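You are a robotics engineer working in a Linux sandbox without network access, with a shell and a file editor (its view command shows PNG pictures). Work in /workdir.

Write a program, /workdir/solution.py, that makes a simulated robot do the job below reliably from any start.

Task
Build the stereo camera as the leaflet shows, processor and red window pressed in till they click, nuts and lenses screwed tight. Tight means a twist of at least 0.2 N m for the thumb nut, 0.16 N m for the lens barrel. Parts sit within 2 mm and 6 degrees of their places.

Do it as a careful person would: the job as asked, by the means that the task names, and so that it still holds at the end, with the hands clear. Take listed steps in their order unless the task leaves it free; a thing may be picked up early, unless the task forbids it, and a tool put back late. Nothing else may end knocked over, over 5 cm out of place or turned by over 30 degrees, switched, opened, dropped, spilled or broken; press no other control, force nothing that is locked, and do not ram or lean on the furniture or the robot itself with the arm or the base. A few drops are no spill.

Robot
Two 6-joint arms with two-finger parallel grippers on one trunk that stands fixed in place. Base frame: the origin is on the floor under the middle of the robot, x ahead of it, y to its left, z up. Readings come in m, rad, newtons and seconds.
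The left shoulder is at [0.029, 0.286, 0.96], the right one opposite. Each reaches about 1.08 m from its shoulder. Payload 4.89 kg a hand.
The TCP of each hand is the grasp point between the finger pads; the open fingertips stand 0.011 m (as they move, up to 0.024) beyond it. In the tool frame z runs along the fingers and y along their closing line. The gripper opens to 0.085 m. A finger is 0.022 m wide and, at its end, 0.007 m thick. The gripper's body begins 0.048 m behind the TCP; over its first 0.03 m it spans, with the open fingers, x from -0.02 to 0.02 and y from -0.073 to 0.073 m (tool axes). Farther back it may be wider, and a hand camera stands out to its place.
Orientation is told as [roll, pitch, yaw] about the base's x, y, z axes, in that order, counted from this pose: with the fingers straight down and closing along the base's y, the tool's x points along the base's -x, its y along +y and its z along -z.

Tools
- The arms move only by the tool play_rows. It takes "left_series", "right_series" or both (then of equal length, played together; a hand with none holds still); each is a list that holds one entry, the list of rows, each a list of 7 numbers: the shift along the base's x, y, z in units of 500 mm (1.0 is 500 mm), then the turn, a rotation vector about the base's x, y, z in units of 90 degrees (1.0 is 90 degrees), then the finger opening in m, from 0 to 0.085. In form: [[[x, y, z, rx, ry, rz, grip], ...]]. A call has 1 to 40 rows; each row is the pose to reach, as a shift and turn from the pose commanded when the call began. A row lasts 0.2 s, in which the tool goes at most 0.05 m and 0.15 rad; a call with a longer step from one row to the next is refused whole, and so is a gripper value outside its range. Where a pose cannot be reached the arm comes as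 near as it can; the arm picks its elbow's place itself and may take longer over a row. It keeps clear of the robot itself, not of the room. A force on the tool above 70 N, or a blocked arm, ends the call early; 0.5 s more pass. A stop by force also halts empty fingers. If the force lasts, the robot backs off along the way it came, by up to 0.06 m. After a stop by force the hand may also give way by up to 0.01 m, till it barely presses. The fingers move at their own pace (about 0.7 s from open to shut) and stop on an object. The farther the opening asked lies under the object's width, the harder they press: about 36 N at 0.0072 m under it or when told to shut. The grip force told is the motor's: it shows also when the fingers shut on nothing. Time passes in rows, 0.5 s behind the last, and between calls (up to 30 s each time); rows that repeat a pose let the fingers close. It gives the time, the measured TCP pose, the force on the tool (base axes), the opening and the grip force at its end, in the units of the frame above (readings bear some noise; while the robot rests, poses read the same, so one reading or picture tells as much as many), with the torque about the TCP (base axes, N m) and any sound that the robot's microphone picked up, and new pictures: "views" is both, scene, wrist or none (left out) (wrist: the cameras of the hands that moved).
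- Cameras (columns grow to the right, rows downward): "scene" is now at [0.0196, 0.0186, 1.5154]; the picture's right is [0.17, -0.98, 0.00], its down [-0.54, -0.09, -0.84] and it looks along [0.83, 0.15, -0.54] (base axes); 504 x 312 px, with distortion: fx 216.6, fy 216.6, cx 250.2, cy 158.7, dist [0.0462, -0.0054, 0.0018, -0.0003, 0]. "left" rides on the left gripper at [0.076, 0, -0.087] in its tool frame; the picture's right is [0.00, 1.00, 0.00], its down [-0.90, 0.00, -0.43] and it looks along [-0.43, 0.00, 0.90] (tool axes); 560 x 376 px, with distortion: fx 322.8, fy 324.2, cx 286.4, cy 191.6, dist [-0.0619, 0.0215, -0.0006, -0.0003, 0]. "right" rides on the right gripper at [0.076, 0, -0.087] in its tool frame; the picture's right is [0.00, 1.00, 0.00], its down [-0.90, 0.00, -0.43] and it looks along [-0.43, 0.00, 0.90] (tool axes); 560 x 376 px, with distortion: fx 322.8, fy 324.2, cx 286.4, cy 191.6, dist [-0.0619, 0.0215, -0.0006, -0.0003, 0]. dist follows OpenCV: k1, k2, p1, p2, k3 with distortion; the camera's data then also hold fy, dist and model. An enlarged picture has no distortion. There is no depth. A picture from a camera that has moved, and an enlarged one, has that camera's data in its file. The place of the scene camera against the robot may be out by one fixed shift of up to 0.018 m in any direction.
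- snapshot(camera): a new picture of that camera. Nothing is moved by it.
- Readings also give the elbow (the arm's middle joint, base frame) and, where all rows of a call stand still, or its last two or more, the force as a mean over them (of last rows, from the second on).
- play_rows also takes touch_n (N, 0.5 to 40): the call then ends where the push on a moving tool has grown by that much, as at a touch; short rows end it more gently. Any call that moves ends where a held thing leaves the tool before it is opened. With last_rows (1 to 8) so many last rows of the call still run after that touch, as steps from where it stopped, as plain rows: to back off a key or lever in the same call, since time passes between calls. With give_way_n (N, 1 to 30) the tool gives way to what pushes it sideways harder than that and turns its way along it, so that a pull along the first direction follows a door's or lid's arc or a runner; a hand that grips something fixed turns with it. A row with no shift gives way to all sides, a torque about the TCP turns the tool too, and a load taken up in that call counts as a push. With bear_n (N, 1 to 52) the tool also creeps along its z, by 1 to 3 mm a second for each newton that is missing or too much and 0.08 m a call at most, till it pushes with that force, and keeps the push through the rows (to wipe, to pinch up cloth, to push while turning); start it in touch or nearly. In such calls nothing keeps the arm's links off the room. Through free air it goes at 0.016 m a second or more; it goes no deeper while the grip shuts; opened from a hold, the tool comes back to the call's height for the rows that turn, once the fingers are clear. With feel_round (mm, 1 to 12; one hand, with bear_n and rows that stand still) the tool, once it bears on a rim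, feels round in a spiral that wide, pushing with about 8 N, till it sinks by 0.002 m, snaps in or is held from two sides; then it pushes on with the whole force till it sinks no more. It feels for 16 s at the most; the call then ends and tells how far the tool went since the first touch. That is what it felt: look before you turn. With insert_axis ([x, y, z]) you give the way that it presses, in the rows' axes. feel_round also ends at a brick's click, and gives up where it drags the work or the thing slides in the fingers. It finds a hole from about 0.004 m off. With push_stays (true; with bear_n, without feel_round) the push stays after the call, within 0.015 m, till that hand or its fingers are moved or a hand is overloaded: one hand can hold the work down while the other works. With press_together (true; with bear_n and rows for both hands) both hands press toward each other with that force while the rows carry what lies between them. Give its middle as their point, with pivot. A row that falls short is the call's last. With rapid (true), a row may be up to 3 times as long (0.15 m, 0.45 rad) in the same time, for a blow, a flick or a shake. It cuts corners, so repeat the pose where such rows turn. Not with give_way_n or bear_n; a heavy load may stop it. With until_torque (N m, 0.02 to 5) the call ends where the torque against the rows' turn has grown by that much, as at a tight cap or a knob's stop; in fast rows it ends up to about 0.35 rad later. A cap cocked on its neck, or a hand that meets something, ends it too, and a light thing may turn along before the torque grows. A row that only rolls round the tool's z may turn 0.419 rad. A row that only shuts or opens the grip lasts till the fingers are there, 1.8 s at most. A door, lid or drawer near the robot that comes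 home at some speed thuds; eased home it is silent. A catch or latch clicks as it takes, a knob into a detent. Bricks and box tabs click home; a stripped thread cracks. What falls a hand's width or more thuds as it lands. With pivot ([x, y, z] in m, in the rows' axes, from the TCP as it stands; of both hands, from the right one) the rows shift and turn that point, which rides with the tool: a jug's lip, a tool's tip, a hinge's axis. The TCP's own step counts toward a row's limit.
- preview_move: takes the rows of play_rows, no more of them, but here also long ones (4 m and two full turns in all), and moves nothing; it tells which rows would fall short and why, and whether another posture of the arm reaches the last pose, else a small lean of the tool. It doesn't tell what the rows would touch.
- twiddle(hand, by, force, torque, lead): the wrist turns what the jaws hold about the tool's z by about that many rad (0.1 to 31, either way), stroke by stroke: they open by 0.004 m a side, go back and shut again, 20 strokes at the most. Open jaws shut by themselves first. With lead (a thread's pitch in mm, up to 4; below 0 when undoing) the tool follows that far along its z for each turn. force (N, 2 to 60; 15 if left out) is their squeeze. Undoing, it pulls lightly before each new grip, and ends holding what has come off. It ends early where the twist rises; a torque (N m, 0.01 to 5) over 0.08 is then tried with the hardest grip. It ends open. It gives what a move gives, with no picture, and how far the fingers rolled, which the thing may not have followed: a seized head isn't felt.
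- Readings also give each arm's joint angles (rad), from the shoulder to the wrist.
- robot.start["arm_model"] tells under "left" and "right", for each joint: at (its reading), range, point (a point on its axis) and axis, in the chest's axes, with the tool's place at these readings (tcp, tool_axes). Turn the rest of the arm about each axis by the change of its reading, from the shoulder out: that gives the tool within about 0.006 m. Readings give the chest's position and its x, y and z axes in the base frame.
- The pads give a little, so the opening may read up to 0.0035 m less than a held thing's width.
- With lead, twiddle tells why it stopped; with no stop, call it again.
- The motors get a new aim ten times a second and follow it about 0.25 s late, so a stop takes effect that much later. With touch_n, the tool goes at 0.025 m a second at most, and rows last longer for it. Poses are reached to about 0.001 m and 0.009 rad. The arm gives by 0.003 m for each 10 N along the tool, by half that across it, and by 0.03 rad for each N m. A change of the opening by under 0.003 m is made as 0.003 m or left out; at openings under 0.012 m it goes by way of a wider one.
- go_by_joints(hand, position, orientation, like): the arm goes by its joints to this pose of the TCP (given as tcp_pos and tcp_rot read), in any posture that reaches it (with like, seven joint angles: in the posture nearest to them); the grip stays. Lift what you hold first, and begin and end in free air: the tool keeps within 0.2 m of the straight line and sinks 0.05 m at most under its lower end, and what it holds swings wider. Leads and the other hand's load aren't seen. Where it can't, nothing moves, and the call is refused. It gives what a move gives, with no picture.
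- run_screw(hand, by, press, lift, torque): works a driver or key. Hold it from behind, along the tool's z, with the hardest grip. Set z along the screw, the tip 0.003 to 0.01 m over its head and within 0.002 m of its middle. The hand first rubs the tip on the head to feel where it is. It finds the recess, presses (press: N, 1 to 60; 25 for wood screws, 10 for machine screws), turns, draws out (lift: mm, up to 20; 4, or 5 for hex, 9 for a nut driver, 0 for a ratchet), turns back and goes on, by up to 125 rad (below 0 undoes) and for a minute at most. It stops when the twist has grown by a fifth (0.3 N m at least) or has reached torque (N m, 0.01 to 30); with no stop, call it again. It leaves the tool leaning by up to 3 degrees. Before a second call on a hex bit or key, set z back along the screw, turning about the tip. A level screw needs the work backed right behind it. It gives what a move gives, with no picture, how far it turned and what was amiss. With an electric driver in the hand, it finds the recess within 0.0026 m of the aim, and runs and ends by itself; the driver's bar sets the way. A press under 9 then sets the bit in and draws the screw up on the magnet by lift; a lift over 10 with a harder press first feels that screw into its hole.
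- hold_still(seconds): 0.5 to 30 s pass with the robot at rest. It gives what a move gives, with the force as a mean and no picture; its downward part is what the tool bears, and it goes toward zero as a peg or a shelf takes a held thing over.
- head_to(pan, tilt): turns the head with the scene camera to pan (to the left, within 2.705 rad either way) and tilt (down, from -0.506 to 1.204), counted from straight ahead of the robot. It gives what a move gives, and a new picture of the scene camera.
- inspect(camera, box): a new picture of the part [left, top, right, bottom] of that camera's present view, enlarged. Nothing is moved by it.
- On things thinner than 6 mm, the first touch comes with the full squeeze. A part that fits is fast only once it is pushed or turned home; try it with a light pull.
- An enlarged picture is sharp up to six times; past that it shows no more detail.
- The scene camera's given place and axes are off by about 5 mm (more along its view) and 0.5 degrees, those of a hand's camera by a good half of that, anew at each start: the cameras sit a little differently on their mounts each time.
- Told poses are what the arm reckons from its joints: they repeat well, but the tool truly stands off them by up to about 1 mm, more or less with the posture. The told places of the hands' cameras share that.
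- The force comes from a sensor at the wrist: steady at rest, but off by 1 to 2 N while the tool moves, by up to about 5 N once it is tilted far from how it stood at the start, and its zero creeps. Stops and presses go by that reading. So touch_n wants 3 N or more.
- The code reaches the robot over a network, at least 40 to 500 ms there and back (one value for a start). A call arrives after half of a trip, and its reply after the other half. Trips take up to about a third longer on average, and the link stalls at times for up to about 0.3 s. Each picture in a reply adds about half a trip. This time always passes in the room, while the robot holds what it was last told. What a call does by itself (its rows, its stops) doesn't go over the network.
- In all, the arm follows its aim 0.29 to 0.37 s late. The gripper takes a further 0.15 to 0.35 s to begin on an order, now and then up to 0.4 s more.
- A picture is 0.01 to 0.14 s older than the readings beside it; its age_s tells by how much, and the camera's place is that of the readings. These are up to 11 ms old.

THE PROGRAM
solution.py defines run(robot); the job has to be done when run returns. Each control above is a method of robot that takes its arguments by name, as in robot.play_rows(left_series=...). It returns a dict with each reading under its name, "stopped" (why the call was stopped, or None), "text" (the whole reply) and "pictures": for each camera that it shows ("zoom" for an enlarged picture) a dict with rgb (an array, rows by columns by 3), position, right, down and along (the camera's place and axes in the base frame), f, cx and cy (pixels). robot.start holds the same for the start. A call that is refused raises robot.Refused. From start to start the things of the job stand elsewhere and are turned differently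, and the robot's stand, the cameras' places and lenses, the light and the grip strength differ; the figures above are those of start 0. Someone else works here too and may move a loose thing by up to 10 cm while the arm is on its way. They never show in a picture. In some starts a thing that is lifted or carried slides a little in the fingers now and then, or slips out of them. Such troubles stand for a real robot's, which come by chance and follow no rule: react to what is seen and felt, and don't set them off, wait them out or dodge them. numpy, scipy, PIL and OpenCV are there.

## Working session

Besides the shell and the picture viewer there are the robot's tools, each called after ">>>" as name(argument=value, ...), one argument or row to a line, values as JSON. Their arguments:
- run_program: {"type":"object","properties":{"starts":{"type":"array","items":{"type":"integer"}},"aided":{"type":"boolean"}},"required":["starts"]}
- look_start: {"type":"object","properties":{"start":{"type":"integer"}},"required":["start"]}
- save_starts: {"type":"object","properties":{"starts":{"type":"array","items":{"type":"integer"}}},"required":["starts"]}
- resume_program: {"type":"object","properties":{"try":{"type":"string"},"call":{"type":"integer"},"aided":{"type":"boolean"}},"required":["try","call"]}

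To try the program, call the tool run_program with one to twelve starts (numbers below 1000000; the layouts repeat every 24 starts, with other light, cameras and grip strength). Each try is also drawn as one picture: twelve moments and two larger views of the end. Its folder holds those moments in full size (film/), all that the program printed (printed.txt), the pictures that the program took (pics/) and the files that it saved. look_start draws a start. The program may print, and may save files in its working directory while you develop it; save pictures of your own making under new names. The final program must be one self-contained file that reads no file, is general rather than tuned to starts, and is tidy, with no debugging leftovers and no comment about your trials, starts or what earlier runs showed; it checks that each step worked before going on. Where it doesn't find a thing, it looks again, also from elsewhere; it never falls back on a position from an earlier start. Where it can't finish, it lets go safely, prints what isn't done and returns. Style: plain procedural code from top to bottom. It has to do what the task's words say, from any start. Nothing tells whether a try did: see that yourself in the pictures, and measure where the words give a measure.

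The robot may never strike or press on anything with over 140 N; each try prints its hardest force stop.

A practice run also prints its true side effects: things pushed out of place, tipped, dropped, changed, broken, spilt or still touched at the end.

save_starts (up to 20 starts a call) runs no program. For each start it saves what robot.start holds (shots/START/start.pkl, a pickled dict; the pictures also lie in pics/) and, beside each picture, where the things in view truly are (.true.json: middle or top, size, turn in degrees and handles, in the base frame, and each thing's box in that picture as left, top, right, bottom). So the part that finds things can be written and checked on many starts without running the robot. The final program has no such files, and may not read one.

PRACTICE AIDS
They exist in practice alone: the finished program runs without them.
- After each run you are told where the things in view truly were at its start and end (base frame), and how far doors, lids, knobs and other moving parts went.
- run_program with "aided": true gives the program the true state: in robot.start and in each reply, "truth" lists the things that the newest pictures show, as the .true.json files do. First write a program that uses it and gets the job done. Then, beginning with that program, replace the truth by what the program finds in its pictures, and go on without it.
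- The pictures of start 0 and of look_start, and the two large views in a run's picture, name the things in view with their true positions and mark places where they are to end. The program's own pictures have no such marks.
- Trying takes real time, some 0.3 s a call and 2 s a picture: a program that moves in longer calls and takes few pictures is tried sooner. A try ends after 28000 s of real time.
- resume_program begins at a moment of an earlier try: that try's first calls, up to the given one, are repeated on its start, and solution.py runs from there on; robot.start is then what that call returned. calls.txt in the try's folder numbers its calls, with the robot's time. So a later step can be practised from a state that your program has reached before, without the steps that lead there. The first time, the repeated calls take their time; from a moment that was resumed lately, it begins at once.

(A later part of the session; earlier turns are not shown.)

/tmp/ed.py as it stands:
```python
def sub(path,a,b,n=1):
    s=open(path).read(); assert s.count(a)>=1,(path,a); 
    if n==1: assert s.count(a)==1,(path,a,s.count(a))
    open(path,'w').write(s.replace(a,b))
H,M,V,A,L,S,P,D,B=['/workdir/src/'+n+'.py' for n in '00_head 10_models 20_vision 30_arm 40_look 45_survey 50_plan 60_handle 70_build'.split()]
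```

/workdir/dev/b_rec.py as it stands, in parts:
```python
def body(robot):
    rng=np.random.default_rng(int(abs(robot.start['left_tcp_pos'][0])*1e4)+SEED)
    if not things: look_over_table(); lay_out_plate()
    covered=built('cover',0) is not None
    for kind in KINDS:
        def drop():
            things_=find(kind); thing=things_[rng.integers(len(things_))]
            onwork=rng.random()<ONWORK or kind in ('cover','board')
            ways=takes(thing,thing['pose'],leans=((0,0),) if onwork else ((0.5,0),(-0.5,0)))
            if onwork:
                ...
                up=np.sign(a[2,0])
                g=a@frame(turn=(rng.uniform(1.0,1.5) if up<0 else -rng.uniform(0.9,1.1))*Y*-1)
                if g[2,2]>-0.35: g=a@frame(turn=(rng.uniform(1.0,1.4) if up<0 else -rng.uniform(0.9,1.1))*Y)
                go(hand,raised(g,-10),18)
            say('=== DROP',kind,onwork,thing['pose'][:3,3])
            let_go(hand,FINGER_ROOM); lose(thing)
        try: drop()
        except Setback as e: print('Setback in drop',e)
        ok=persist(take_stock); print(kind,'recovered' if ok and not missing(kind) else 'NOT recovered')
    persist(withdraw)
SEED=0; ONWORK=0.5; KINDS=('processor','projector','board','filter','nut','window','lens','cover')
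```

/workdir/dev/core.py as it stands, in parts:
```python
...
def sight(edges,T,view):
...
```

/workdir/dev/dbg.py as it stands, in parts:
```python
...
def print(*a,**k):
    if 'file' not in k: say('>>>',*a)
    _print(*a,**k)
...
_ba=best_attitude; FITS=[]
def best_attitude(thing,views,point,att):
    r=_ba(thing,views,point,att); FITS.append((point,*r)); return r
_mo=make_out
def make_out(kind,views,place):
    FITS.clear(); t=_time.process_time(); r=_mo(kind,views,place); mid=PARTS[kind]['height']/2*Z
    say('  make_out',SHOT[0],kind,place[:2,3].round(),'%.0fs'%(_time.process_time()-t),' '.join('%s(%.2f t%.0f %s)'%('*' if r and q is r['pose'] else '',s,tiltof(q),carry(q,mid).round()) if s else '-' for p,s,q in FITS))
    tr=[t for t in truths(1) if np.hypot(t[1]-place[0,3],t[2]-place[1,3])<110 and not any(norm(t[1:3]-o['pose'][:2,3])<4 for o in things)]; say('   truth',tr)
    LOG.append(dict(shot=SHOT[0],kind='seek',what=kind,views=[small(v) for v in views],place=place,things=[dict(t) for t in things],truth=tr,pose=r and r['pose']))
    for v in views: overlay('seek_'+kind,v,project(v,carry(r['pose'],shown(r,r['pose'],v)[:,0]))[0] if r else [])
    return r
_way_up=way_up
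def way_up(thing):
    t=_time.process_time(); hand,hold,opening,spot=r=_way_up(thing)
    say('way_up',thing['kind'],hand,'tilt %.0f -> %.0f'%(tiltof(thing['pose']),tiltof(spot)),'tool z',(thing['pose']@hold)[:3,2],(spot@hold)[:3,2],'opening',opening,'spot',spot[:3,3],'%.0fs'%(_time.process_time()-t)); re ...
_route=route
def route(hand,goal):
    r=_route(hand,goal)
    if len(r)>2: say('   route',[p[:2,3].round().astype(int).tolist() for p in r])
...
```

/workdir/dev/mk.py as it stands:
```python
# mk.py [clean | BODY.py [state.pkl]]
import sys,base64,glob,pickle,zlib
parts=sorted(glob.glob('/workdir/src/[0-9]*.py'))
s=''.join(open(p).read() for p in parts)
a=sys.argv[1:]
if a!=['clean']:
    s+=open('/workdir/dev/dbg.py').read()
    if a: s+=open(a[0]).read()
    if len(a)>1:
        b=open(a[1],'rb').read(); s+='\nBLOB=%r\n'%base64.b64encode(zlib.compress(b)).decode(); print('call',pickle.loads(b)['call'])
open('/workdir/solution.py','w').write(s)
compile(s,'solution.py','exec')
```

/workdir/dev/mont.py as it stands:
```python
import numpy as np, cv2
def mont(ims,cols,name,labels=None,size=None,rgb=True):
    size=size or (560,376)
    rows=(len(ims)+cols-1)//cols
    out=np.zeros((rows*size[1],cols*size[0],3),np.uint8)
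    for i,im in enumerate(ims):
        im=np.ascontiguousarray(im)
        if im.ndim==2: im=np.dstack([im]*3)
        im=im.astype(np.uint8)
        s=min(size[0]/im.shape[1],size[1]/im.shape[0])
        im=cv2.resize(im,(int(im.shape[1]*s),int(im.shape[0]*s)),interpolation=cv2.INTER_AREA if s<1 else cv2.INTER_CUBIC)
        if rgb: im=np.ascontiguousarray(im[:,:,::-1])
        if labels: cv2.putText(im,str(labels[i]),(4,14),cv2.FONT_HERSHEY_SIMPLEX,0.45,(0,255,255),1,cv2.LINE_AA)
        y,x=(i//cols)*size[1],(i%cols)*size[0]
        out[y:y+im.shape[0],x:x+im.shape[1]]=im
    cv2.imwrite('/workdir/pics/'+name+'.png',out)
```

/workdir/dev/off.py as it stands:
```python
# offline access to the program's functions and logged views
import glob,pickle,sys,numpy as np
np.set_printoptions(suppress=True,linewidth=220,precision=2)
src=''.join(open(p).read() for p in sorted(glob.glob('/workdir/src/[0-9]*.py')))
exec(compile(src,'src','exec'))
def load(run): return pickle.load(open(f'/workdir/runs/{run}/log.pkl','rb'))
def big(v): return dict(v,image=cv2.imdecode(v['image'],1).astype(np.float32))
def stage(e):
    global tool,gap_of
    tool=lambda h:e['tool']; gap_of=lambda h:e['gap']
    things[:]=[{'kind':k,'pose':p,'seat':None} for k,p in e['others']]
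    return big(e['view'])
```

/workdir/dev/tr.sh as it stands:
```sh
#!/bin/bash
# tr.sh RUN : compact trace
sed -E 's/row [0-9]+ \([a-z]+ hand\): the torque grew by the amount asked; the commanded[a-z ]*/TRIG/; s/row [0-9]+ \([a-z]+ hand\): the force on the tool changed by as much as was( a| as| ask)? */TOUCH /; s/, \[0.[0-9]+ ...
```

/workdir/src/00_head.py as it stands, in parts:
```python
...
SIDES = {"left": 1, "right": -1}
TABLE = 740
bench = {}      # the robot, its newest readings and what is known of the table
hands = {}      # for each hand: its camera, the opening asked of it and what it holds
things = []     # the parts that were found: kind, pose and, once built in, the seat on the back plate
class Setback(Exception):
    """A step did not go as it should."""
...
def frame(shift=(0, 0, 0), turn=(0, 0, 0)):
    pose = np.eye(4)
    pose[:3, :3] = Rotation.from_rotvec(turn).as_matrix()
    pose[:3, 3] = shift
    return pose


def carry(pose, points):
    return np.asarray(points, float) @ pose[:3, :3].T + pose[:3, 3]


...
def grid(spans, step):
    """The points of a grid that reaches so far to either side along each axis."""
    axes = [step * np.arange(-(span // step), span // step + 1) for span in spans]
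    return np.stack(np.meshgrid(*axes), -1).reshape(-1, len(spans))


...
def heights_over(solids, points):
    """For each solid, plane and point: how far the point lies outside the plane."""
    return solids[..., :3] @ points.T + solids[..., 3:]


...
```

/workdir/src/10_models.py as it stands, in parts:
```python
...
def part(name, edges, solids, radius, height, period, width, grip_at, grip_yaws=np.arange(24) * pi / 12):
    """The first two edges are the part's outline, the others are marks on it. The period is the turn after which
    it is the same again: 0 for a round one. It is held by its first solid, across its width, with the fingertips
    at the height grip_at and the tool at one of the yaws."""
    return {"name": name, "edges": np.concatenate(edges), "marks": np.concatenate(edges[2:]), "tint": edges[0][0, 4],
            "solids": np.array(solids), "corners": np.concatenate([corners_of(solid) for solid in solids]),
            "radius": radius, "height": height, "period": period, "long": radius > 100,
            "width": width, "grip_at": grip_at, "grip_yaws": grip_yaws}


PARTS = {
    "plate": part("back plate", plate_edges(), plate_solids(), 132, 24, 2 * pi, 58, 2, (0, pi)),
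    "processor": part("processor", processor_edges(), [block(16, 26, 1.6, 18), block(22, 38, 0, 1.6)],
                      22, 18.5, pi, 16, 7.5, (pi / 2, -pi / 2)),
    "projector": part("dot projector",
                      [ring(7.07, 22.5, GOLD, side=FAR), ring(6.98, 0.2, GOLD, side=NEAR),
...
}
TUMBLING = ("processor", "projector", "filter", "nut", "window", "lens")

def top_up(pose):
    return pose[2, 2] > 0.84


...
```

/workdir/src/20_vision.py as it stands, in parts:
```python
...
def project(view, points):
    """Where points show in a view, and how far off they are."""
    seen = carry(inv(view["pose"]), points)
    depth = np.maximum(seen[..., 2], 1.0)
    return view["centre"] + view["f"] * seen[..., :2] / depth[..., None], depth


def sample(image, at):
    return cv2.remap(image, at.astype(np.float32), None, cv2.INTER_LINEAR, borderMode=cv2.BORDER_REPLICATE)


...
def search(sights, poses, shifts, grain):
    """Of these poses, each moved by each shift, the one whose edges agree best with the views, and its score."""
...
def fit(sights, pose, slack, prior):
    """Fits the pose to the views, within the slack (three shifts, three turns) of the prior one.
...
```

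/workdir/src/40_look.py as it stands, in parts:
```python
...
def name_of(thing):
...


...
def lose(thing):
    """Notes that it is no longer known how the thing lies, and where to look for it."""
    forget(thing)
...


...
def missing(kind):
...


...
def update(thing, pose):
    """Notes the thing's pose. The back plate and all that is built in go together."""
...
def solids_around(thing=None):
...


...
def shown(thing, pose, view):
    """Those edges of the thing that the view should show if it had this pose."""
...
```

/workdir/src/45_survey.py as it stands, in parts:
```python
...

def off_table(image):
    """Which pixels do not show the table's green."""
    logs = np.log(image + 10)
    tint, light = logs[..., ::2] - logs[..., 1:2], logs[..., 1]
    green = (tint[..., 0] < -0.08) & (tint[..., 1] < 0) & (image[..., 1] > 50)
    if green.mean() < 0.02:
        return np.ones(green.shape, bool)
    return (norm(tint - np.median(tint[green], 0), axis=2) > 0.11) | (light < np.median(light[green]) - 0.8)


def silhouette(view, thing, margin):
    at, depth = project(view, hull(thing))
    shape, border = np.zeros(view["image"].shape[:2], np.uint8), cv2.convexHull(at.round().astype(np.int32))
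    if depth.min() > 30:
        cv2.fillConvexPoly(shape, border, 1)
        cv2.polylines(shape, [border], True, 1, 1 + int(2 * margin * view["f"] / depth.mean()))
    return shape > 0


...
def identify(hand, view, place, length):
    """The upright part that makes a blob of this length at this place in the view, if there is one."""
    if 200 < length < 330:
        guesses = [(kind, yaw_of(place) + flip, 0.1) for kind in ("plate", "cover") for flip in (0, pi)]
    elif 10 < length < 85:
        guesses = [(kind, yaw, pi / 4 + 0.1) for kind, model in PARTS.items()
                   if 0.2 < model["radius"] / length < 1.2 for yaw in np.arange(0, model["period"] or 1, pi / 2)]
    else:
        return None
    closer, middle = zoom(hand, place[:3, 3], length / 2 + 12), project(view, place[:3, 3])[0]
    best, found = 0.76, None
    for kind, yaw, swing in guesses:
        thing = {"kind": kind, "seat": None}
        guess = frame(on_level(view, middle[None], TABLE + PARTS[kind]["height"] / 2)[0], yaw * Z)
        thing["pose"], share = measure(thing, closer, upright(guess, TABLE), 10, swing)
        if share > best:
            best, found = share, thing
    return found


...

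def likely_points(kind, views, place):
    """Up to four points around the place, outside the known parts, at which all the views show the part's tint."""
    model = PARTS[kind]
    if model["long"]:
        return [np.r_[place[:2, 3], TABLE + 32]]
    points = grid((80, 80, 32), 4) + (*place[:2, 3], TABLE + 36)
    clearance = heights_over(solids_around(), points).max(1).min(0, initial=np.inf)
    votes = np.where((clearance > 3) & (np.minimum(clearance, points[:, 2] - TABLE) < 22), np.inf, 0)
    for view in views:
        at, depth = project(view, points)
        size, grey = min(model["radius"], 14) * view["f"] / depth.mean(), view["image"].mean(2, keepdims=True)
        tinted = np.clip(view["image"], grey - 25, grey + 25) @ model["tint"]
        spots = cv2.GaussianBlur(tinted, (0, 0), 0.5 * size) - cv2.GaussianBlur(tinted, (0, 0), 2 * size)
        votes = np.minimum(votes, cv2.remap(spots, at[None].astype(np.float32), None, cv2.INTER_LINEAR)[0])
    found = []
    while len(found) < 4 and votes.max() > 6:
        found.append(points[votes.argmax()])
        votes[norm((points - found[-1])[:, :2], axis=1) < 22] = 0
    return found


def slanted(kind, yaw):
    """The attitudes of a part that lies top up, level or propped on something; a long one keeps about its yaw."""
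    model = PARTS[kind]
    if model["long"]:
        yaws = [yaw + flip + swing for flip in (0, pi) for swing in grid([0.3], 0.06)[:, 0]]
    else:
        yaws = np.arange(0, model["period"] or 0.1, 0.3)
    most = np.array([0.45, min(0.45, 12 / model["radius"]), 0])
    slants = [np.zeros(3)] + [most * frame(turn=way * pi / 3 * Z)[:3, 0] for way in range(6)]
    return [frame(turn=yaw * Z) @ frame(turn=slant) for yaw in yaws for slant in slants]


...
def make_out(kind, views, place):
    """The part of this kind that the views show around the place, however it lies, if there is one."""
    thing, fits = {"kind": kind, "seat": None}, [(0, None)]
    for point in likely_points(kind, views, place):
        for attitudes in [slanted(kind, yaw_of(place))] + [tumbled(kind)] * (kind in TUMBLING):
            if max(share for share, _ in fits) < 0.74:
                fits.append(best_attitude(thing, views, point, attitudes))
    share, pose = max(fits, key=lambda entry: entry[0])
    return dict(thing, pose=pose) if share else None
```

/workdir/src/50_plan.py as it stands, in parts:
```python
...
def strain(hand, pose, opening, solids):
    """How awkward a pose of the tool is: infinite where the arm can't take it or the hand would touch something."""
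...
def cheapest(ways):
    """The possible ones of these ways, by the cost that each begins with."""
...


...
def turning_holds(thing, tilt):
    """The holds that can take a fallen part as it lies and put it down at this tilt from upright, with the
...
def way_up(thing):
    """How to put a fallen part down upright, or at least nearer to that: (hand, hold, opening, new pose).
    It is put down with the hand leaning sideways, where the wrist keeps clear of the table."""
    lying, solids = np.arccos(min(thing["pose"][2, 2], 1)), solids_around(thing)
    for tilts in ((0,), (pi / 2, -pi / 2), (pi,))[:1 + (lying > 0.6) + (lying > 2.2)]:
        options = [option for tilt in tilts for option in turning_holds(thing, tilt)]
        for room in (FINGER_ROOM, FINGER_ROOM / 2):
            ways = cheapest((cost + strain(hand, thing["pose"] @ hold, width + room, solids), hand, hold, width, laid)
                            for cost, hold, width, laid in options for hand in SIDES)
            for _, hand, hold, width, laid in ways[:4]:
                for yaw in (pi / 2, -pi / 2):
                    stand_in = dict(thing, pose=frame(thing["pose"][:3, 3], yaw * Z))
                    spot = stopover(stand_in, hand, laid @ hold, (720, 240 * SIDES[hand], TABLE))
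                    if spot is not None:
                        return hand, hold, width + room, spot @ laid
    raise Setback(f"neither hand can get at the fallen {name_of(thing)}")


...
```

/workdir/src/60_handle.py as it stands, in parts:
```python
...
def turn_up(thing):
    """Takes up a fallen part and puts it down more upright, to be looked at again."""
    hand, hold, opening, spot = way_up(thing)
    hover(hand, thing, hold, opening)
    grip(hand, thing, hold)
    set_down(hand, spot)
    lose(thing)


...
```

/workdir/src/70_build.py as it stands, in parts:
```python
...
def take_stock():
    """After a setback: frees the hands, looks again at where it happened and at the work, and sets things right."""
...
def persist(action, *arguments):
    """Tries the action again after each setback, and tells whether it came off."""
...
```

View /workdir/pics/m1.png

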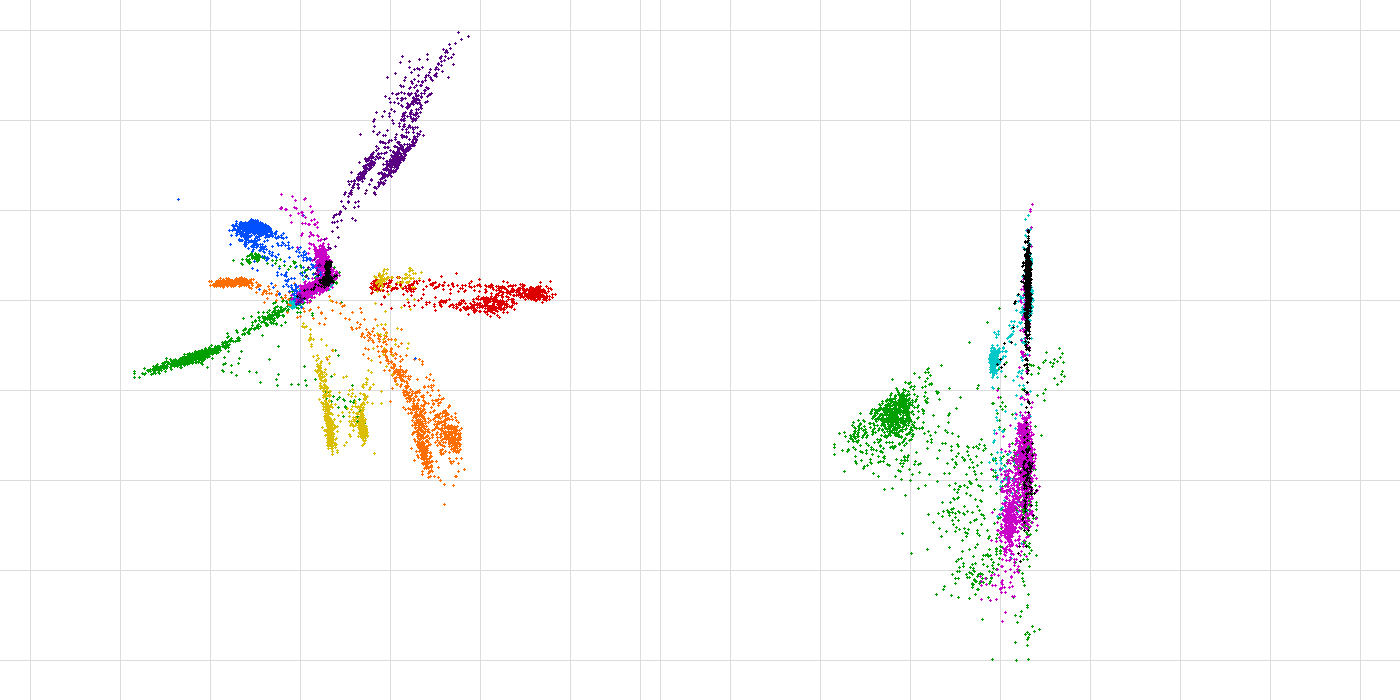

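```bash
cd /workdir; python3 - <<'E'
exec(open('/tmp/ed.py').read())
sub(M,'''"marks": np.concatenate(edges[2:]), "tint": edges[0][0, 4],''','''"marks": np.concatenate(edges[2:]),''')
sub(M,'''TUMBLING = (''','''# Each part's colour against the table's, as logarithms: of red over green, of blue over green, and of brightness.
COLOURS = {"plate": (0.15, 0.1, 0), "processor": (0.55, 0.87, -0.8), "projector": (0.24, -0.68, -0.55),
           "board": (-0.58, -0.32, -0.65), "filter": (0.7, -0.7, -0.5), "cover": (-0.26, 0.38, -0.35),
           "nut": (0.15, 0.1, 0), "window": (1.1, 0.02, -0.7), "lens": (0.12, 0.1, -1.1)}
TUMBLING = (''')
s=open(S).read(); i=s.index('def off_table'); j=s.index('def silhouette')
s=s[:i]+'''def colours(image):
    """The colour of each pixel against the table's green."""
    logs = np.log(image + 10)
    colour = np.dstack([logs[..., ::2] - logs[..., 1:2], logs.mean(2)])
    green = (colour[..., 0] < -0.08) & (colour[..., 1] < 0) & (image[..., 1] > 50)
    return colour - (np.median(colour[green], 0) if green.mean() > 0.02 else (-0.15, -0.1, 5))


def off_table(image):
    colour = colours(image)
    return (norm(colour[..., :2], axis=2) > 0.11) | (colour[..., 2] < -0.8)


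def coloured_like(image, kind):
    weights = np.array([1, 1, 0.2])
    return norm((colours(image) - COLOURS[kind]) * weights, axis=2) < 0.45 * norm(COLOURS[kind] * weights)


'''+s[j:]
i=s.index('def likely_points'); j=s.index('def slanted')
s=s[:i]+'''def clearance(points):
    """How far the points lie outside all known parts."""
    return heights_over(solids_around(), points).max(1).min(0, initial=np.inf)


def likely_points(kind, views, place):
    """Up to four points around the place, outside the known parts, at which all the views show the part's colour."""
    model = PARTS[kind]
    if model["long"]:
        return [np.r_[place[:2, 3], TABLE + 32]]
    points, found = grid((80, 80, 32), 4) + (*place[:2, 3], TABLE + 36), []
    free = clearance(points)
    votes = (free > 3) & (np.minimum(free, points[:, 2] - TABLE) < 22)
    for view in views:
        at, depth = project(view, points)
        size, patches = min(model["radius"], 16) * view["f"] / depth.mean(), view["patches"].astype(np.float32)
        spots = cv2.GaussianBlur(patches, (0, 0), 0.6 * size) - cv2.GaussianBlur(patches, (0, 0), 2 * size)
        votes = votes * np.maximum(sample(np.pad(spots[1:-1, 1:-1], 1), at[None])[0], 0)
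    while len(found) < 4 and votes.max() > 0.08 ** len(views):
        found.append(points[votes.argmax()])
        votes[norm((points - found[-1])[:, :2], axis=1) < 22] = 0
    return found


'''+s[j:]
i=s.index('def best_attitude'); j=s.index('def make_out')
s=s[:i]+'''def believable(thing, views, share):
    """Whether enough edges bear the thing's pose out, its colour shows there and it is not inside another part."""
    needed = 0.5 if thing["kind"] not in TUMBLING else 0.74 if top_up(thing["pose"]) else 0.35
    patches = np.concatenate([view["patches"][silhouette(view, thing, 0)] for view in views])
    middle = carry(thing["pose"], [PARTS[thing["kind"]]["height"] / 2 * Z])
    return share > needed and patches.mean() > 0.2 and clearance(middle)[0] > 2


def best_attitude(thing, views, point, attitudes):
    """Tries the thing in each attitude around the point. Gives the best pose that can be believed, if there is
    one, after the share of the edges that bear it out."""
    model, starts, fits = PARTS[thing["kind"]], [], [(0, 0, None)]
    span, grain = np.clip(model["radius"] / 2, 6, 20), np.clip(model["radius"] / 8, 2, 4)
    shifts, skip = grid((span, span, 16 if model["long"] else 10), grain), 1 + int(model["radius"] / 25)
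    for attitude in attitudes:
        pose = frame(point) @ attitude @ frame(-model["height"] / 2 * Z)
        sights = [(view, shown(thing, pose, view)[::skip]) for view in views]
        starts.append(search([sight for sight in sights if len(sight[1])], [pose], shifts, grain))
    for pose, _ in sorted(starts, key=lambda start: -start[1])[:6]:
        for _ in range(3):
            sights = [(view, edges) for view in views if len(edges := shown(thing, pose, view)) > 8]
            if len(sights) < 2:
                break
            pose, share = fit(sights, pose, (5, 5, 5, 0.15, 0.15, 0.15 if model["period"] else 1e-4), pose)
        else:
            if believable(dict(thing, pose=pose), views, share):
                fits.append(((share - 0.25) * sum(len(edges) for _, edges in sights), share, pose))
    return max(fits, key=lambda entry: entry[0])[1:]


'''+s[j:]
open(S,'w').write(s)
sub(S,'''    thing, fits = {"kind": kind, "seat": None}, [(0, None)]
''','''    thing, fits = {"kind": kind, "seat": None}, [(0, None)]
    views = [dict(view, patches=coloured_like(view["image"], kind)) for view in views]
''')
sub(D,'''    hand, hold, opening, spot = way_up(thing)
    hover''','''    way = way_up(thing)
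    if way is None:
        lose(thing)
        raise Setback(f"neither hand can get at the fallen {name_of(thing)}")
    hand, hold, opening, spot = way
    hover''')
sub(P,'''    raise Setback(f"neither hand can get at the fallen {name_of(thing)}")
''','''    return None
''')
sub(P,'''or at least nearer to that: (hand, hold, opening, new pose).
    It is put down with the hand leaning sideways, where the wrist keeps clear of the table."""''','''or at least nearer to that, if there is a way: (hand, hold, opening,
    new pose). It is put down with the hand leaning sideways, so that the wrist keeps clear of the table."""''')
G='/workdir/dev/dbg.py'
sub(G,'''hand,hold,opening,spot=r=_way_up(thing)
''','''r=_way_up(thing)
    if r is None:
        LOG.append(dict(kind='noway',thing=dict(thing),things=[dict(t) for t in things if t is not thing],bare=bench['bare'].copy(),hands=pickle.dumps(hands))); return r
    hand,hold,opening,spot=r
''')
sub('/workdir/dev/b_rec.py','''print(kind,'recovered' if ok and not missing(kind) else 'NOT recovered')
''','''print(kind,'recovered' if ok and not missing(kind) else 'NOT recovered')
        if not ok: break
''')
sub('/workdir/dev/b_rec.py','''        ok=persist(take_stock)''','''        ok=any(attempt() for _ in range(3))''')
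sub('/workdir/dev/b_rec.py','''def body(robot):
''','''def attempt():
    try: take_stock(); return True
    except Setback as e: print('Setback',e)
def body(robot):
''')
E
export OMP_NUM_THREADS=1 OPENBLAS_NUM_THREADS=1
(timeout 550 python3 dev/t_fall.py m1 032_start25 032_start27 032_start28 > /tmp/f1.txt 2>&1 & timeout 550 python3 dev/t_fall.py m2 032_start30 032_start32 032_start33 > /tmp/f2.txt 2>&1; wait); cat /tmp/f1.txt /tmp/f2.txt | grep -v "ok .*\*(0.[89]"
```

```text
25 0 window     3s ok  [] 
25 1 nut        6s BAD [90] *(0.46 t90 e5.5)
25 2 projector  2s ok  [] 
25 3 filter     2s BAD [] *(0.91 t1 e99.0)
25 4 nut       29s ok  [180] *(0.55 t177 e0.6) (0.35 t91 e16.1)
25 6 lens      36s BAD [180] *(0.41 t179 e5.6)
27 0 lens      43s ok  [180] *(0.56 t176 e0.5)
27 1 window     9s ok  [39] *(0.69 t36 e1.4) (0.69 t36 e1.3)
27 2 filter     1s ok  [] 
27 8 lens      31s ok  [90] *(0.48 t90 e0.5)
27 9 nut       12s BAD [180] *(0.36 t176 e9.4)
28 1 window     9s ok  [180] *(0.76 t178 e1.7)
28 2 nut       11s BAD [90] *(0.41 t92 e3.6)
28 3 filter     6s ok  [] 
28 6 projector  1s ok  [] 
28 9 lens      41s ok  [180] *(0.51 t179 e1.7)
30 0 lens      46s ok  [90] *(0.47 t90 e0.9)
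30 1 nut        8s ok  [] 
30 2 filter     5s BAD [180] *(0.37 t38 e4.6)
30 4 board      9s ok  [26] *(0.76 t27 e0.6)
30 5 filter     3s BAD [180, 180] *(0.94 t2 e0.6)
30 6 projector  5s BAD [] *(0.44 t49 e99.0)
30 8 lens      41s BAD [90] *(0.36 t46 e24.4)
30 9 nut        1s ok  [] 
32 0 window     7s ok  [90] *(0.58 t92 e0.7)
32 2 board      9s ok  [0] *(0.79 t1 e0.6)
32 3 lens      35s ok  [90] *(0.47 t89 e1.3)
32 9 lens      40s ok  [90] *(0.52 t89 e1.0)
33 1 filter     8s ok  [90] *(0.64 t91 e1.1)
33 3 window     6s ok  [180] *(0.67 t178 e0.8)
33 4 filter    13s BAD [90, 180] (0.60 t89 e1.3) (0.37 t90 e92.7) *(0.98 t0 e0.9)
33 5 nut       20s ok  [] 
33 7 board      7s BAD [17] 
33 8 lens      33s ok  [180] *(0.48 t176 e1.6)
33 9 processor  5s BAD [100] *(0.78 t10 e3.6)
33 10 nut       12s ok  [90] *(0.57 t89 e0.9)
```

```bash
cd /workdir; python3 dev/mk.py dev/b_rec.py
```

```text
(no output)
```

>>> run_program(
  starts=[25,27,28],
  aided=true,
)

```text
start 25: the program ran to its end; ended at 833 s after 283 calls; force stops 0; side effects: none; picture: runs/034_start25/film.png
truly, at the start (base frame, m): back plate middle [0.824, 0.114, 0.752], turned -92.0 degrees; sensor board middle [0.69, 0.43, 0.747], turned 9.0 degrees; filter cell middle [0.729, 0.194, 0.747], turned 159.0 degrees; sensor board middle [0.851, -0.348, 0.747], turned 51.0 degrees; filter cell middle [0.951, 0.18, 0.747], turned -95.0 degrees; dot projector middle [0.786, -0.075, 0.752], turned -148.0 degrees; front cover middle [0.987, -0.105, 0.757], turned 82.0 degrees; processor module middle [0.879, 0.302, 0.749], turned -22.0 degrees; thumb nut middle [1.026, 0.198, 0.747], turned -89.0 degrees; thumb nut middle [0.738, -0.195, 0.747], turned -108.0 degrees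; projector window middle [0.711, -0.121, 0.748], turned -135.0 degrees; lens barrel middle [0.837, 0.474, 0.756], turned -33.0 degrees; lens barrel middle [0.706, 0.07, 0.756], turned 74.0 degrees
truly, at the end (base frame, m): back plate middle [0.824, 0.114, 0.752], turned -92.0 degrees; sensor board middle [0.69, 0.43, 0.747], turned 9.0 degrees; filter cell middle [0.729, 0.194, 0.747], turned 159.0 degrees; sensor board middle [0.851, -0.348, 0.747], turned 51.0 degrees; filter cell middle [0.951, 0.18, 0.747], turned -95.0 degrees; dot projector middle [0.786, -0.075, 0.752], turned -148.0 degrees; front cover middle [0.987, -0.105, 0.757], turned 82.0 degrees; processor module middle [0.737, -0.319, 0.749], turned 178.0 degrees; thumb nut middle [1.026, 0.198, 0.747], turned -89.0 degrees; thumb nut middle [0.738, -0.195, 0.747], turned -108.0 degrees; projector window middle [0.711, -0.121, 0.748], turned -135.0 degrees; lens barrel middle [0.837, 0.474, 0.756], turned -33.0 degrees; lens barrel middle [0.706, 0.07, 0.756], turned 74.0 degrees
Setback the fingers missed the processor
Setback the fingers missed the processor
Setback the fingers missed the processor
processor NOT recovered

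start 27: the program ran to its end; ended at 270 s after 121 calls; force stops 0; side effects: none; picture: runs/034_start27/film.png
truly, at the start (base frame, m): back plate middle [0.795, 0.145, 0.752], turned -90.0 degrees; sensor board middle [0.677, 0.44, 0.747], turned 17.0 degrees; filter cell middle [0.989, 0.306, 0.747], turned -62.0 degrees; sensor board middle [0.691, 0.167, 0.747], turned 3.0 degrees; filter cell middle [0.711, 0.027, 0.747], turned -72.0 degrees; dot projector middle [0.765, -0.109, 0.752], turned -92.0 degrees; front cover middle [0.949, 0.121, 0.757], turned 91.0 degrees; processor module middle [0.859, 0.23, 0.749], turned -12.0 degrees; thumb nut middle [0.763, 0.432, 0.747], turned -146.0 degrees; thumb nut middle [0.679, 0.088, 0.747], turned -37.0 degrees; projector window middle [0.877, -0.073, 0.748], turned -173.0 degrees; lens barrel middle [0.747, 0.506, 0.756], turned 140.0 degrees; lens barrel middle [0.771, -0.179, 0.756], turned 130.0 degrees
truly, at the end (base frame, m): back plate middle [0.795, 0.145, 0.752], turned -90.0 degrees; sensor board middle [0.677, 0.44, 0.747], turned 17.0 degrees; filter cell middle [0.989, 0.306, 0.747], turned -62.0 degrees; sensor board middle [0.691, 0.167, 0.747], turned 3.0 degrees; filter cell middle [0.711, 0.027, 0.747], turned -72.0 degrees; dot projector middle [0.745, 0.13, 0.747], turned -177.0 degrees; front cover middle [0.949, 0.121, 0.757], turned 91.0 degrees; processor module middle [0.873, 0.285, 0.749], turned -8.0 degrees; thumb nut middle [0.763, 0.432, 0.747], turned -146.0 degrees; thumb nut middle [0.679, 0.088, 0.747], turned -37.0 degrees; projector window middle [0.877, -0.073, 0.748], turned -173.0 degrees; lens barrel middle [0.747, 0.506, 0.756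], turned 140.0 degrees; lens barrel middle [0.771, -0.179, 0.756], turned 130.0 degrees
processor recovered
Setback neither hand can get at the fallen dot projector
Setback neither hand can get at the fallen dot projector
Setback neither hand can get at the fallen dot projector
projector NOT recovered

start 28: the program ran to its end; ended at 962 s after 319 calls; force stops 0; side effects: none; picture: runs/034_start28/film.png
truly, at the start (base frame, m): back plate middle [0.798, 0.115, 0.752], turned -96.0 degrees; sensor board middle [0.689, 0.239, 0.747], turned 164.0 degrees; filter cell middle [0.724, 0.182, 0.747], turned 113.0 degrees; sensor board middle [0.658, -0.148, 0.747], turned -152.0 degrees; filter cell middle [0.892, -0.193, 0.747], turned -105.0 degrees; dot projector middle [0.617, 0.035, 0.752], turned -36.0 degrees; front cover middle [0.919, 0.263, 0.757], turned 77.0 degrees; processor module middle [0.632, 0.467, 0.749], turned 15.0 degrees; thumb nut middle [0.737, 0.302, 0.747], turned 31.0 degrees; thumb nut middle [0.737, -0.152, 0.747], turned -162.0 degrees; projector window middle [0.784, -0.105, 0.748], turned 137.0 degrees; lens barrel middle [0.798, 0.306, 0.756], turned 54.0 degrees; lens barrel middle [0.922, 0.01, 0.756], turned 143.0 degrees
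truly, at the end (base frame, m): back plate middle [0.798, 0.115, 0.752], turned -96.0 degrees; sensor board middle [0.689, 0.239, 0.747], turned 164.0 degrees; filter cell middle [0.724, 0.182, 0.747], turned 113.0 degrees; sensor board middle [0.658, -0.148, 0.747], turned -152.0 degrees; filter cell middle [0.892, -0.193, 0.747], turned -105.0 degrees; dot projector middle [0.617, 0.035, 0.752], turned -36.0 degrees; front cover middle [0.919, 0.263, 0.757], turned 77.0 degrees; processor module middle [0.746, -0.111, 0.749], turned -1.0 degrees; thumb nut middle [0.737, 0.302, 0.747], turned 31.0 degrees; thumb nut middle [0.737, -0.152, 0.747], turned -162.0 degrees; projector window middle [0.784, -0.105, 0.748], turned 137.0 degrees; lens barrel middle [0.798, 0.306, 0.756], turned 54.0 degrees; lens barrel middle [0.922, 0.01, 0.756], turned 143.0 degrees
Setback the fingers missed the processor
Setback the fingers missed the processor
Setback the fingers missed the processor
processor NOT recovered
```

```bash
cd /workdir; cat > dev/rt.sh <<'E'
#!/bin/bash
W=${W:-210} /workdir/dev/tr.sh $1 | awk '/found/{f=1} f' | grep -E "make_out|way_up|DROP|>>>|  truth|odd|TOUCH|=== step" | awk '/make_out/{m=1;print;next} / truth/{if(m)print; m=0; next} {m=0;print}'
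E
chmod +x dev/rt.sh; sed -i 's/|  truth|/| truth|/' dev/rt.sh; for s in 25 27 28; do dev/rt.sh 034_start$s | head -24; echo; done
```

```text
[ 76 c57] === DROP processor False [867.99 272.41 792.99]
[ 88 c65] odd [[885.0, 308.0]]
[ 102 c71] make_out 19 processor [885. 308.] 62s - *(0.67 t180 [882. 306. 750.]) - (0.43 t179 [881. 303. 750.]) - - - -
[ 102 c71] truth [('processor', 882, 306, 749, -22, 180)]
[ 102 c71] way_up processor left tilt 180 -> 90 tool z [ 0.2 0.47 -0.86] [-0. -0.86 -0.51] opening 32.0 spot [760. 329.25 759. ] 0s
[ 154 c80] left {'touch_n': 4} p [760.1 339. 764. ] F [ 0.3 -3.8 -0.3] T [ 0.16 0.01 -0.07] gap 22.0/25 TOUCH load [-213.9 -69.13 19.27] roll 0.93
[ 154 c80] let_go p [760.1 339. 764. ] F [ 0.3 -3.8 -0.3] T [ 0.16 0.01 -0.07] gap 22.0/25 TOUCH load [-213.9 -69.13 19.27]
[ 167 c87] odd [[762.0, 296.0]]
[ 181 c93] make_out 23 processor [762. 296.] 69s - *(0.67 t179 [760. 297. 750.]) - (0.38 t90 [767. 309. 745.]) - - - -
[ 181 c93] truth [('processor', 760, 297, 749, 0, 180)]
[ 181 c93] way_up processor left tilt 179 -> 90 tool z [-0.01 -0.5 -0.86] [-0. -0.86 -0.51] opening 32.0 spot [700. 269.25 759. ] 22s
[ 240 c102] left {'touch_n': 4} p [699.5 279.5 764.2] F [ 1. -3.5 -0.5] T [ 0.01 0.07 -0.16] gap 22.0/26 TOUCH load [-153.07 -127.76 19.59] roll 0.99
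[ 240 c102] let_go p [699.5 279.5 764.2] F [ 1. -3.5 -0.5] T [ 0.01 0.07 -0.16] gap 22.0/26 TOUCH load [-153.07 -127.76 19.59]
[ 253 c109] odd [[701.0, 238.0]]
[ 268 c115] make_out 27 processor [701. 238.] 19s - *(0.83 t179 [699. 239. 749.])
[ 268 c115] truth [('processor', 699, 239, 749, 179, 180)]
[ 268 c115] way_up processor right tilt 179 -> 90 tool z [-0.01 0.51 -0.86] [-0. -0.86 -0.51] opening 32.0 spot [ 720. -270.75 759. ] 0s
[ 323 c128] right {'touch_n': 4} p [ 719.9 -260.4 763.3] F [-1.1 0.7 2.2] T [ 0.04 -0.06 0.15] gap 22.0/24 TOUCH load [386.92 -93.13 18.5 ] roll 0.99
[ 323 c128] let_go p [ 719.9 -260.4 763.3] F [-1.1 0.7 2.2] T [ 0.04 -0.06 0.15] gap 22.0/24 TOUCH load [386.92 -93.13 18.5 ]
[ 335 c134] odd [[722.0, -303.0]]
[ 349 c140] make_out 31 processor [ 722. -303.] 8s *(0.75 t12 [ 722. -302. 764.])
[ 349 c140] truth [('processor', 721, -302, 749, -178, 180)]
[ 349 c140] way_up processor right tilt 12 -> 0 tool z [-0.09 -0.01 -1. ] [ 0. 0.11 -0.99] opening 42.0 spot [ 800. -260. 740.] 0s
[ 369 c145] >>> Setback the fingers missed the processor

[ 90 c56] === DROP processor False [865.13 259.5 786.66]
[ 103 c64] >>> processor recovered
[ 130 c76] === DROP projector True [767.13 117.12 776.02]
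[ 145 c84] odd [[743.0, 129.0]]
[ 161 c90] make_out 22 projector [743. 129.] 9s - *(0.62 t92 [746. 130. 746.])
[ 161 c90] truth [('dot proje', 745, 130, 747, -177, 90)]
[ 161 c90] >>> Setback neither hand can get at the fallen dot projector
[ 178 c95] odd [[744.0, 129.0]]
[ 195 c101] make_out 27 projector [744. 129.] 9s - *(0.68 t89 [746. 130. 745.])
[ 195 c101] truth [('dot proje', 745, 130, 747, -177, 90)]
[ 195 c101] >>> Setback neither hand can get at the fallen dot projector
[ 212 c107] odd [[744.0, 130.0], [843.0, 284.0]]
[ 230 c113] make_out 33 projector [744. 130.] 7s (0.39 t35 [746. 130. 757.]) *(0.73 t88 [746. 130. 746.])
[ 230 c113] truth [('dot proje', 745, 130, 747, -177, 90)]
[ 254 c119] make_out 36 projector [746. 118.] 8s (0.36 t34 [747. 130. 756.]) *(0.67 t92 [746. 130. 746.])
[ 254 c119] truth [('dot proje', 745, 130, 747, -177, 90)]
[ 254 c119] >>> Setback neither hand can get at the fallen dot projector
[ 254 c119] >>> projector NOT recovered

[ 64 c53] odd [[802.0, 147.0]]
[ 79 c59] make_out 14 plate [802. 147.] 14s -
[ 79 c59] truth [('back plat', 798, 115, 752, -96, 0)]
[ 129 c86] odd [[852.0, 192.0]]
[ 151 c96] === DROP processor False [625.26 492.73 782.92]
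[ 165 c104] odd [[824.0, 309.0], [645.0, 504.0]]
[ 179 c110] make_out 23 processor [824. 309.] 3s 
[ 179 c110] truth []
[ 199 c116] make_out 26 processor [645. 504.] 73s (0.39 t34 [641. 506. 758.]) *(0.70 t180 [643. 504. 750.]) - (0.37 t180 [637. 505. 750.]) - - - -
[ 199 c116] truth [('processor', 644, 504, 749, -102, 180)]
[ 199 c116] way_up processor left tilt 180 -> 90 tool z [ 0.5 -0.11 -0.86] [-0. -0.86 -0.51] opening 32.0 spot [680. 409.25 759. ] 9s
[ 254 c125] left {'touch_n': 4} p [680.1 420.3 764.3] F [-1.1 0.5 0.5] T [-0.05 -0.12 0.25] gap 22.1/29 TOUCH load [-279.6 -148.47 19.39] roll 0.71
[ 254 c125] let_go p [680.1 420.3 764.3] F [-1.1 0.5 0.5] T [-0.05 -0.12 0.25] gap 22.1/29 TOUCH load [-279.6 -148.47 19.39]
[ 266 c132] odd [[681.0, 378.0], [840.0, 231.0]]
[ 281 c138] make_out 30 processor [681. 378.] 24s - *(0.81 t179 [679. 379. 749.])
[ 281 c138] truth [('processor', 680, 379, 749, 1, 180)]
[ 281 c138] way_up processor left tilt 179 -> 90 tool z [-0.02 0.51 -0.86] [-0. -0.86 -0.51] opening 32.0 spot [760. 389.25 759. ] 18s
[ 331 c147] left {'touch_n': 4} p [760.1 399.8 764. ] F [-0.6 0. 0.7] T [ 0.02 -0.08 0.18] gap 22.1/30 TOUCH load [-268.53 -66.71 19.32] roll 0.82
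[ 331 c147] let_go p [760.1 399.8 764. ] F [-0.6 0. 0.7] T [ 0.02 -0.08 0.18] gap 22.1/30 TOUCH load [-268.53 -66.71 19.32]
[ 344 c155] odd [[761.0, 357.0], [860.0, 232.0]]
[ 359 c161] make_out 35 processor [761. 357.] 19s - *(0.76 t178 [759. 358. 750.])
[ 359 c161] truth [('processor', 760, 358, 749, 0, 180)]
[ 359 c161] way_up processor left tilt 178 -> 90 tool z [ 0.38 -0. -0.93] [-0. -0.91 -0.41] opening 42.0 spot [660. 369.25 751. ] 8s
[ 396 c166] >>> Setback the fingers missed the processor
```

```bash
cd /workdir; W=190 dev/tr.sh 034_start28 | sed -n '1,52p'; W=190 dev/tr.sh 032_start28 | grep plate | head -3
```

```text
[ 6 c4] calibrate left True [ 0.51 1.03 -6.09 2.83 2.91 2.6 ]
[ 12 c8] calibrate right True [ 1.82 -0.99 -3.71 1.69 -5.69 -2.17]
[ 12 c8] survey ()
[ 14 c9] look_around ('right', ([ 659.7, -399.7, 1000.2]))
[ 14 c11] blob 0 [ 654. -154.] 42 -> board [ 656.29 -146.9 ] 28 [('board', 0.99), ('board', 0.78), ('nut', 0.68)]
[ 14 c12] blob 1 [ 781. -106.] 37 -> window [ 782.14 -104.48] -0 [('window', 1.0), ('nut', 0.39), ('filter', 0.37)]
[ 14 c13] blob 2 [ 736. -150.] 25 -> nut [ 734.85 -152.48] 0 [('nut', 0.99), ('processor', 0.26), ('lens', 0.25)]
[ 20 c14] look_around ('right', ([ 660. , -230. , 999.3]))
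[ 20 c16] blob 3 [ 886. -193.] 29 -> filter [ 889.14 -193.28] -0 [('filter', 1.0), ('window', 0.25), ('nut', 0.23)]
[ 23 c17] look_around ('right', ([659.9, -70.1, 999.5]))
[ 23 c19] blob 4 [927. 10.] 59 -> lens [919.22 9.24] -0 [('lens', 0.96), ('nut', 0.38), ('processor', 0.31)]
[ 23 c20] blob 5 [720. 179.] 30 -> filter [721.85 180.99] -0 [('filter', 1.0), ('projector', 0.27), ('lens', 0.24)]
[ 23 c21] blob 6 [616. 36.] 22 -> projector [615.82 35.35] 0 [('projector', 1.0), ('lens', 0.28), ('filter', 0.27)]
[ 28 c22] look_around ('right', ([809.8, -69.9, 999.8]))
[ 30 c24] look_around ('right', ([ 810.1, -229.8, 1000.4]))
[ 33 c26] look_around ('right', ([ 809.6, -400.6, 1000.3]))
[ 39 c29] look_around ('left', ([659.7, 400.4, 999.7]))
[ 39 c31] blob 7 [685. 242.] 42 -> board [687.97 238.16] -16 [('board', 0.99), ('board', 0.78), ('nut', 0.62)]
[ 39 c32] blob 8 [630. 465.] 39 -> processor [631.15 466.67] 15 [('processor', 0.79), ('processor', 0.36), ('lens', 0.29)]
[ 39 c33] blob 9 [801. 303.] 49 -> lens [796.64 305.89] -0 [('lens', 0.96), ('processor', 0.27), ('processor', 0.25)]
[ 39 c34] blob 10 [737. 300.] 25 -> nut [735.71 301.66] 0 [('nut', 0.94), ('filter', 0.24), ('window', 0.24)]
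[ 44 c35] look_around ('left', ([659.8, 230.2, 999.9]))
[ 44 c37] blob 11 [923. 260.] 252 -> cover [916.78 263.08] 77 [('cover', 0.88), ('cover', 0.72), ('plate', 0.17)]
[ 48 c38] look_around ('left', ([ 659.7, 69.6, 1000.3]))
[ 48 c40] blob 12 [803. 147.] 328 -> None None None [('plate', 0.47), ('plate', 0.42), ('cover', 0.22)]
[ 48 c40] odd [[803.0, 147.0]]
[ 52 c41] look_around ('left', ([810.4, 70.2, 999.6]))
[ 54 c43] look_around ('left', ([ 809.9, 230.1, 1000.7]))
[ 57 c45] look_around ('left', ([ 810.3, 400.6, 1000.2]))
[ 57 c46] found 12 [('board', 656, -147), ('board', 688, 238), ('cover', 917, 263), ('filter', 722, 181), ('filter', 889, -193), ('lens', 797, 306), ('lens', 919, 9), ('nut', 735, -152), ('n
[ 57 c46] survey (0, 'plate')
[ 59 c47] look_around ('left', ([659.7, 399.5, 999.6]))
[ 62 c49] look_around ('left', ([659.9, 230. , 999.9]))
[ 64 c51] look_around ('left', ([660.2, 69.7, 999.6]))
[ 64 c53] blob 13 [802. 147.] 327 -> None None None [('plate', 0.49), ('plate', 0.36), ('cover', 0.21)]
[ 64 c53] odd [[802.0, 147.0]]
[ 79 c59] make_out 14 plate [802. 147.] 14s -
[ 79 c59] truth [('back plat', 798, 115, 752, -96, 0)]
[ 98 c60] look_around ('left', ([ 810.3, 69.7, 1000. ]))
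[ 100 c62] look_around ('left', ([ 809.8, 230.2, 1000.6]))
[ 103 c64] look_around ('left', ([809.4, 400.2, 999.8]))
[ 109 c67] look_around ('right', ([ 660.3, -399.4, 1000.5]))
[ 111 c69] look_around ('right', ([ 660. , -229.8, 999.9]))
[ 114 c71] look_around ('right', ([660.1, -70.2, 999.8]))
[ 116 c73] look_around ('right', ([810.3, -70.1, 999.7]))
[ 119 c75] look_around ('right', ([ 810.3, -230.6, 1000.6]))
[ 121 c77] look_around ('right', ([ 810.4, -400.4, 999.8]))
[ 121 c78] survey (70, 'plate')
[ 124 c79] look_around ('right', ([ 642.4, -330.1, 1035.1]))
[ 126 c81] look_around ('right', ([ 642.6, -159.4, 1035.1]))
[ 129 c83] look_around ('right', ([ 642.5, 0. , 1035.1]))
[ 129 c85] blob 17 [808. 111.] 256 -> plate [795.43 113.74] -97 [('plate', 0.96), ('plate', 0.64), ('cover', 0.18)]
[ 40 c37] blob 11 [919. 260.] 5744 -> cover [916.65 262.33] 77 [('cover', 0.87), ('cover', 0.72), ('plate', 0.19)]
[ 44 c40] blob 12 [801. 129.] 8524 -> None None None [('plate', 0.48), ('plate', 0.4), ('cover', 0.19)]
[ 52 c46] survey (0, 'plate')
```

```bash
cd /workdir; cat > /tmp/t5.py <<'E'
exec(open('/workdir/dev/off.py').read())
e=[e for e in load('034_start27') if e['kind']=='noway'][0]
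things[:]=e['things']+[e['thing']]; thing=e['thing']; bench['bare']=e['bare']; hands.update(pickle.loads(e['hands']))
print(thing['pose'])
solids=solids_around(thing)
for tilt in (0,pi/2,-pi/2):
    op=list(turning_holds(thing,tilt)); print(tilt,len(op))
    for room in (16,8):
        w=cheapest((c+strain(h,thing['pose']@hold,wd+room,solids),h,hold) for c,hold,wd,l in op for h in SIDES); print(room,len(w))
E
OMP_NUM_THREADS=1 python3 /tmp/t5.py
```

```text
[[ -0.     1.     0.07 744.76]
 [  0.04   0.07  -1.   141.72]
 [ -1.    -0.    -0.04 746.04]
 [  0.     0.     0.     1.  ]]
0 14
16 0
8 0
1.5707963267948966 20
16 0
8 0
-1.5707963267948966 20
16 0
8 0
```

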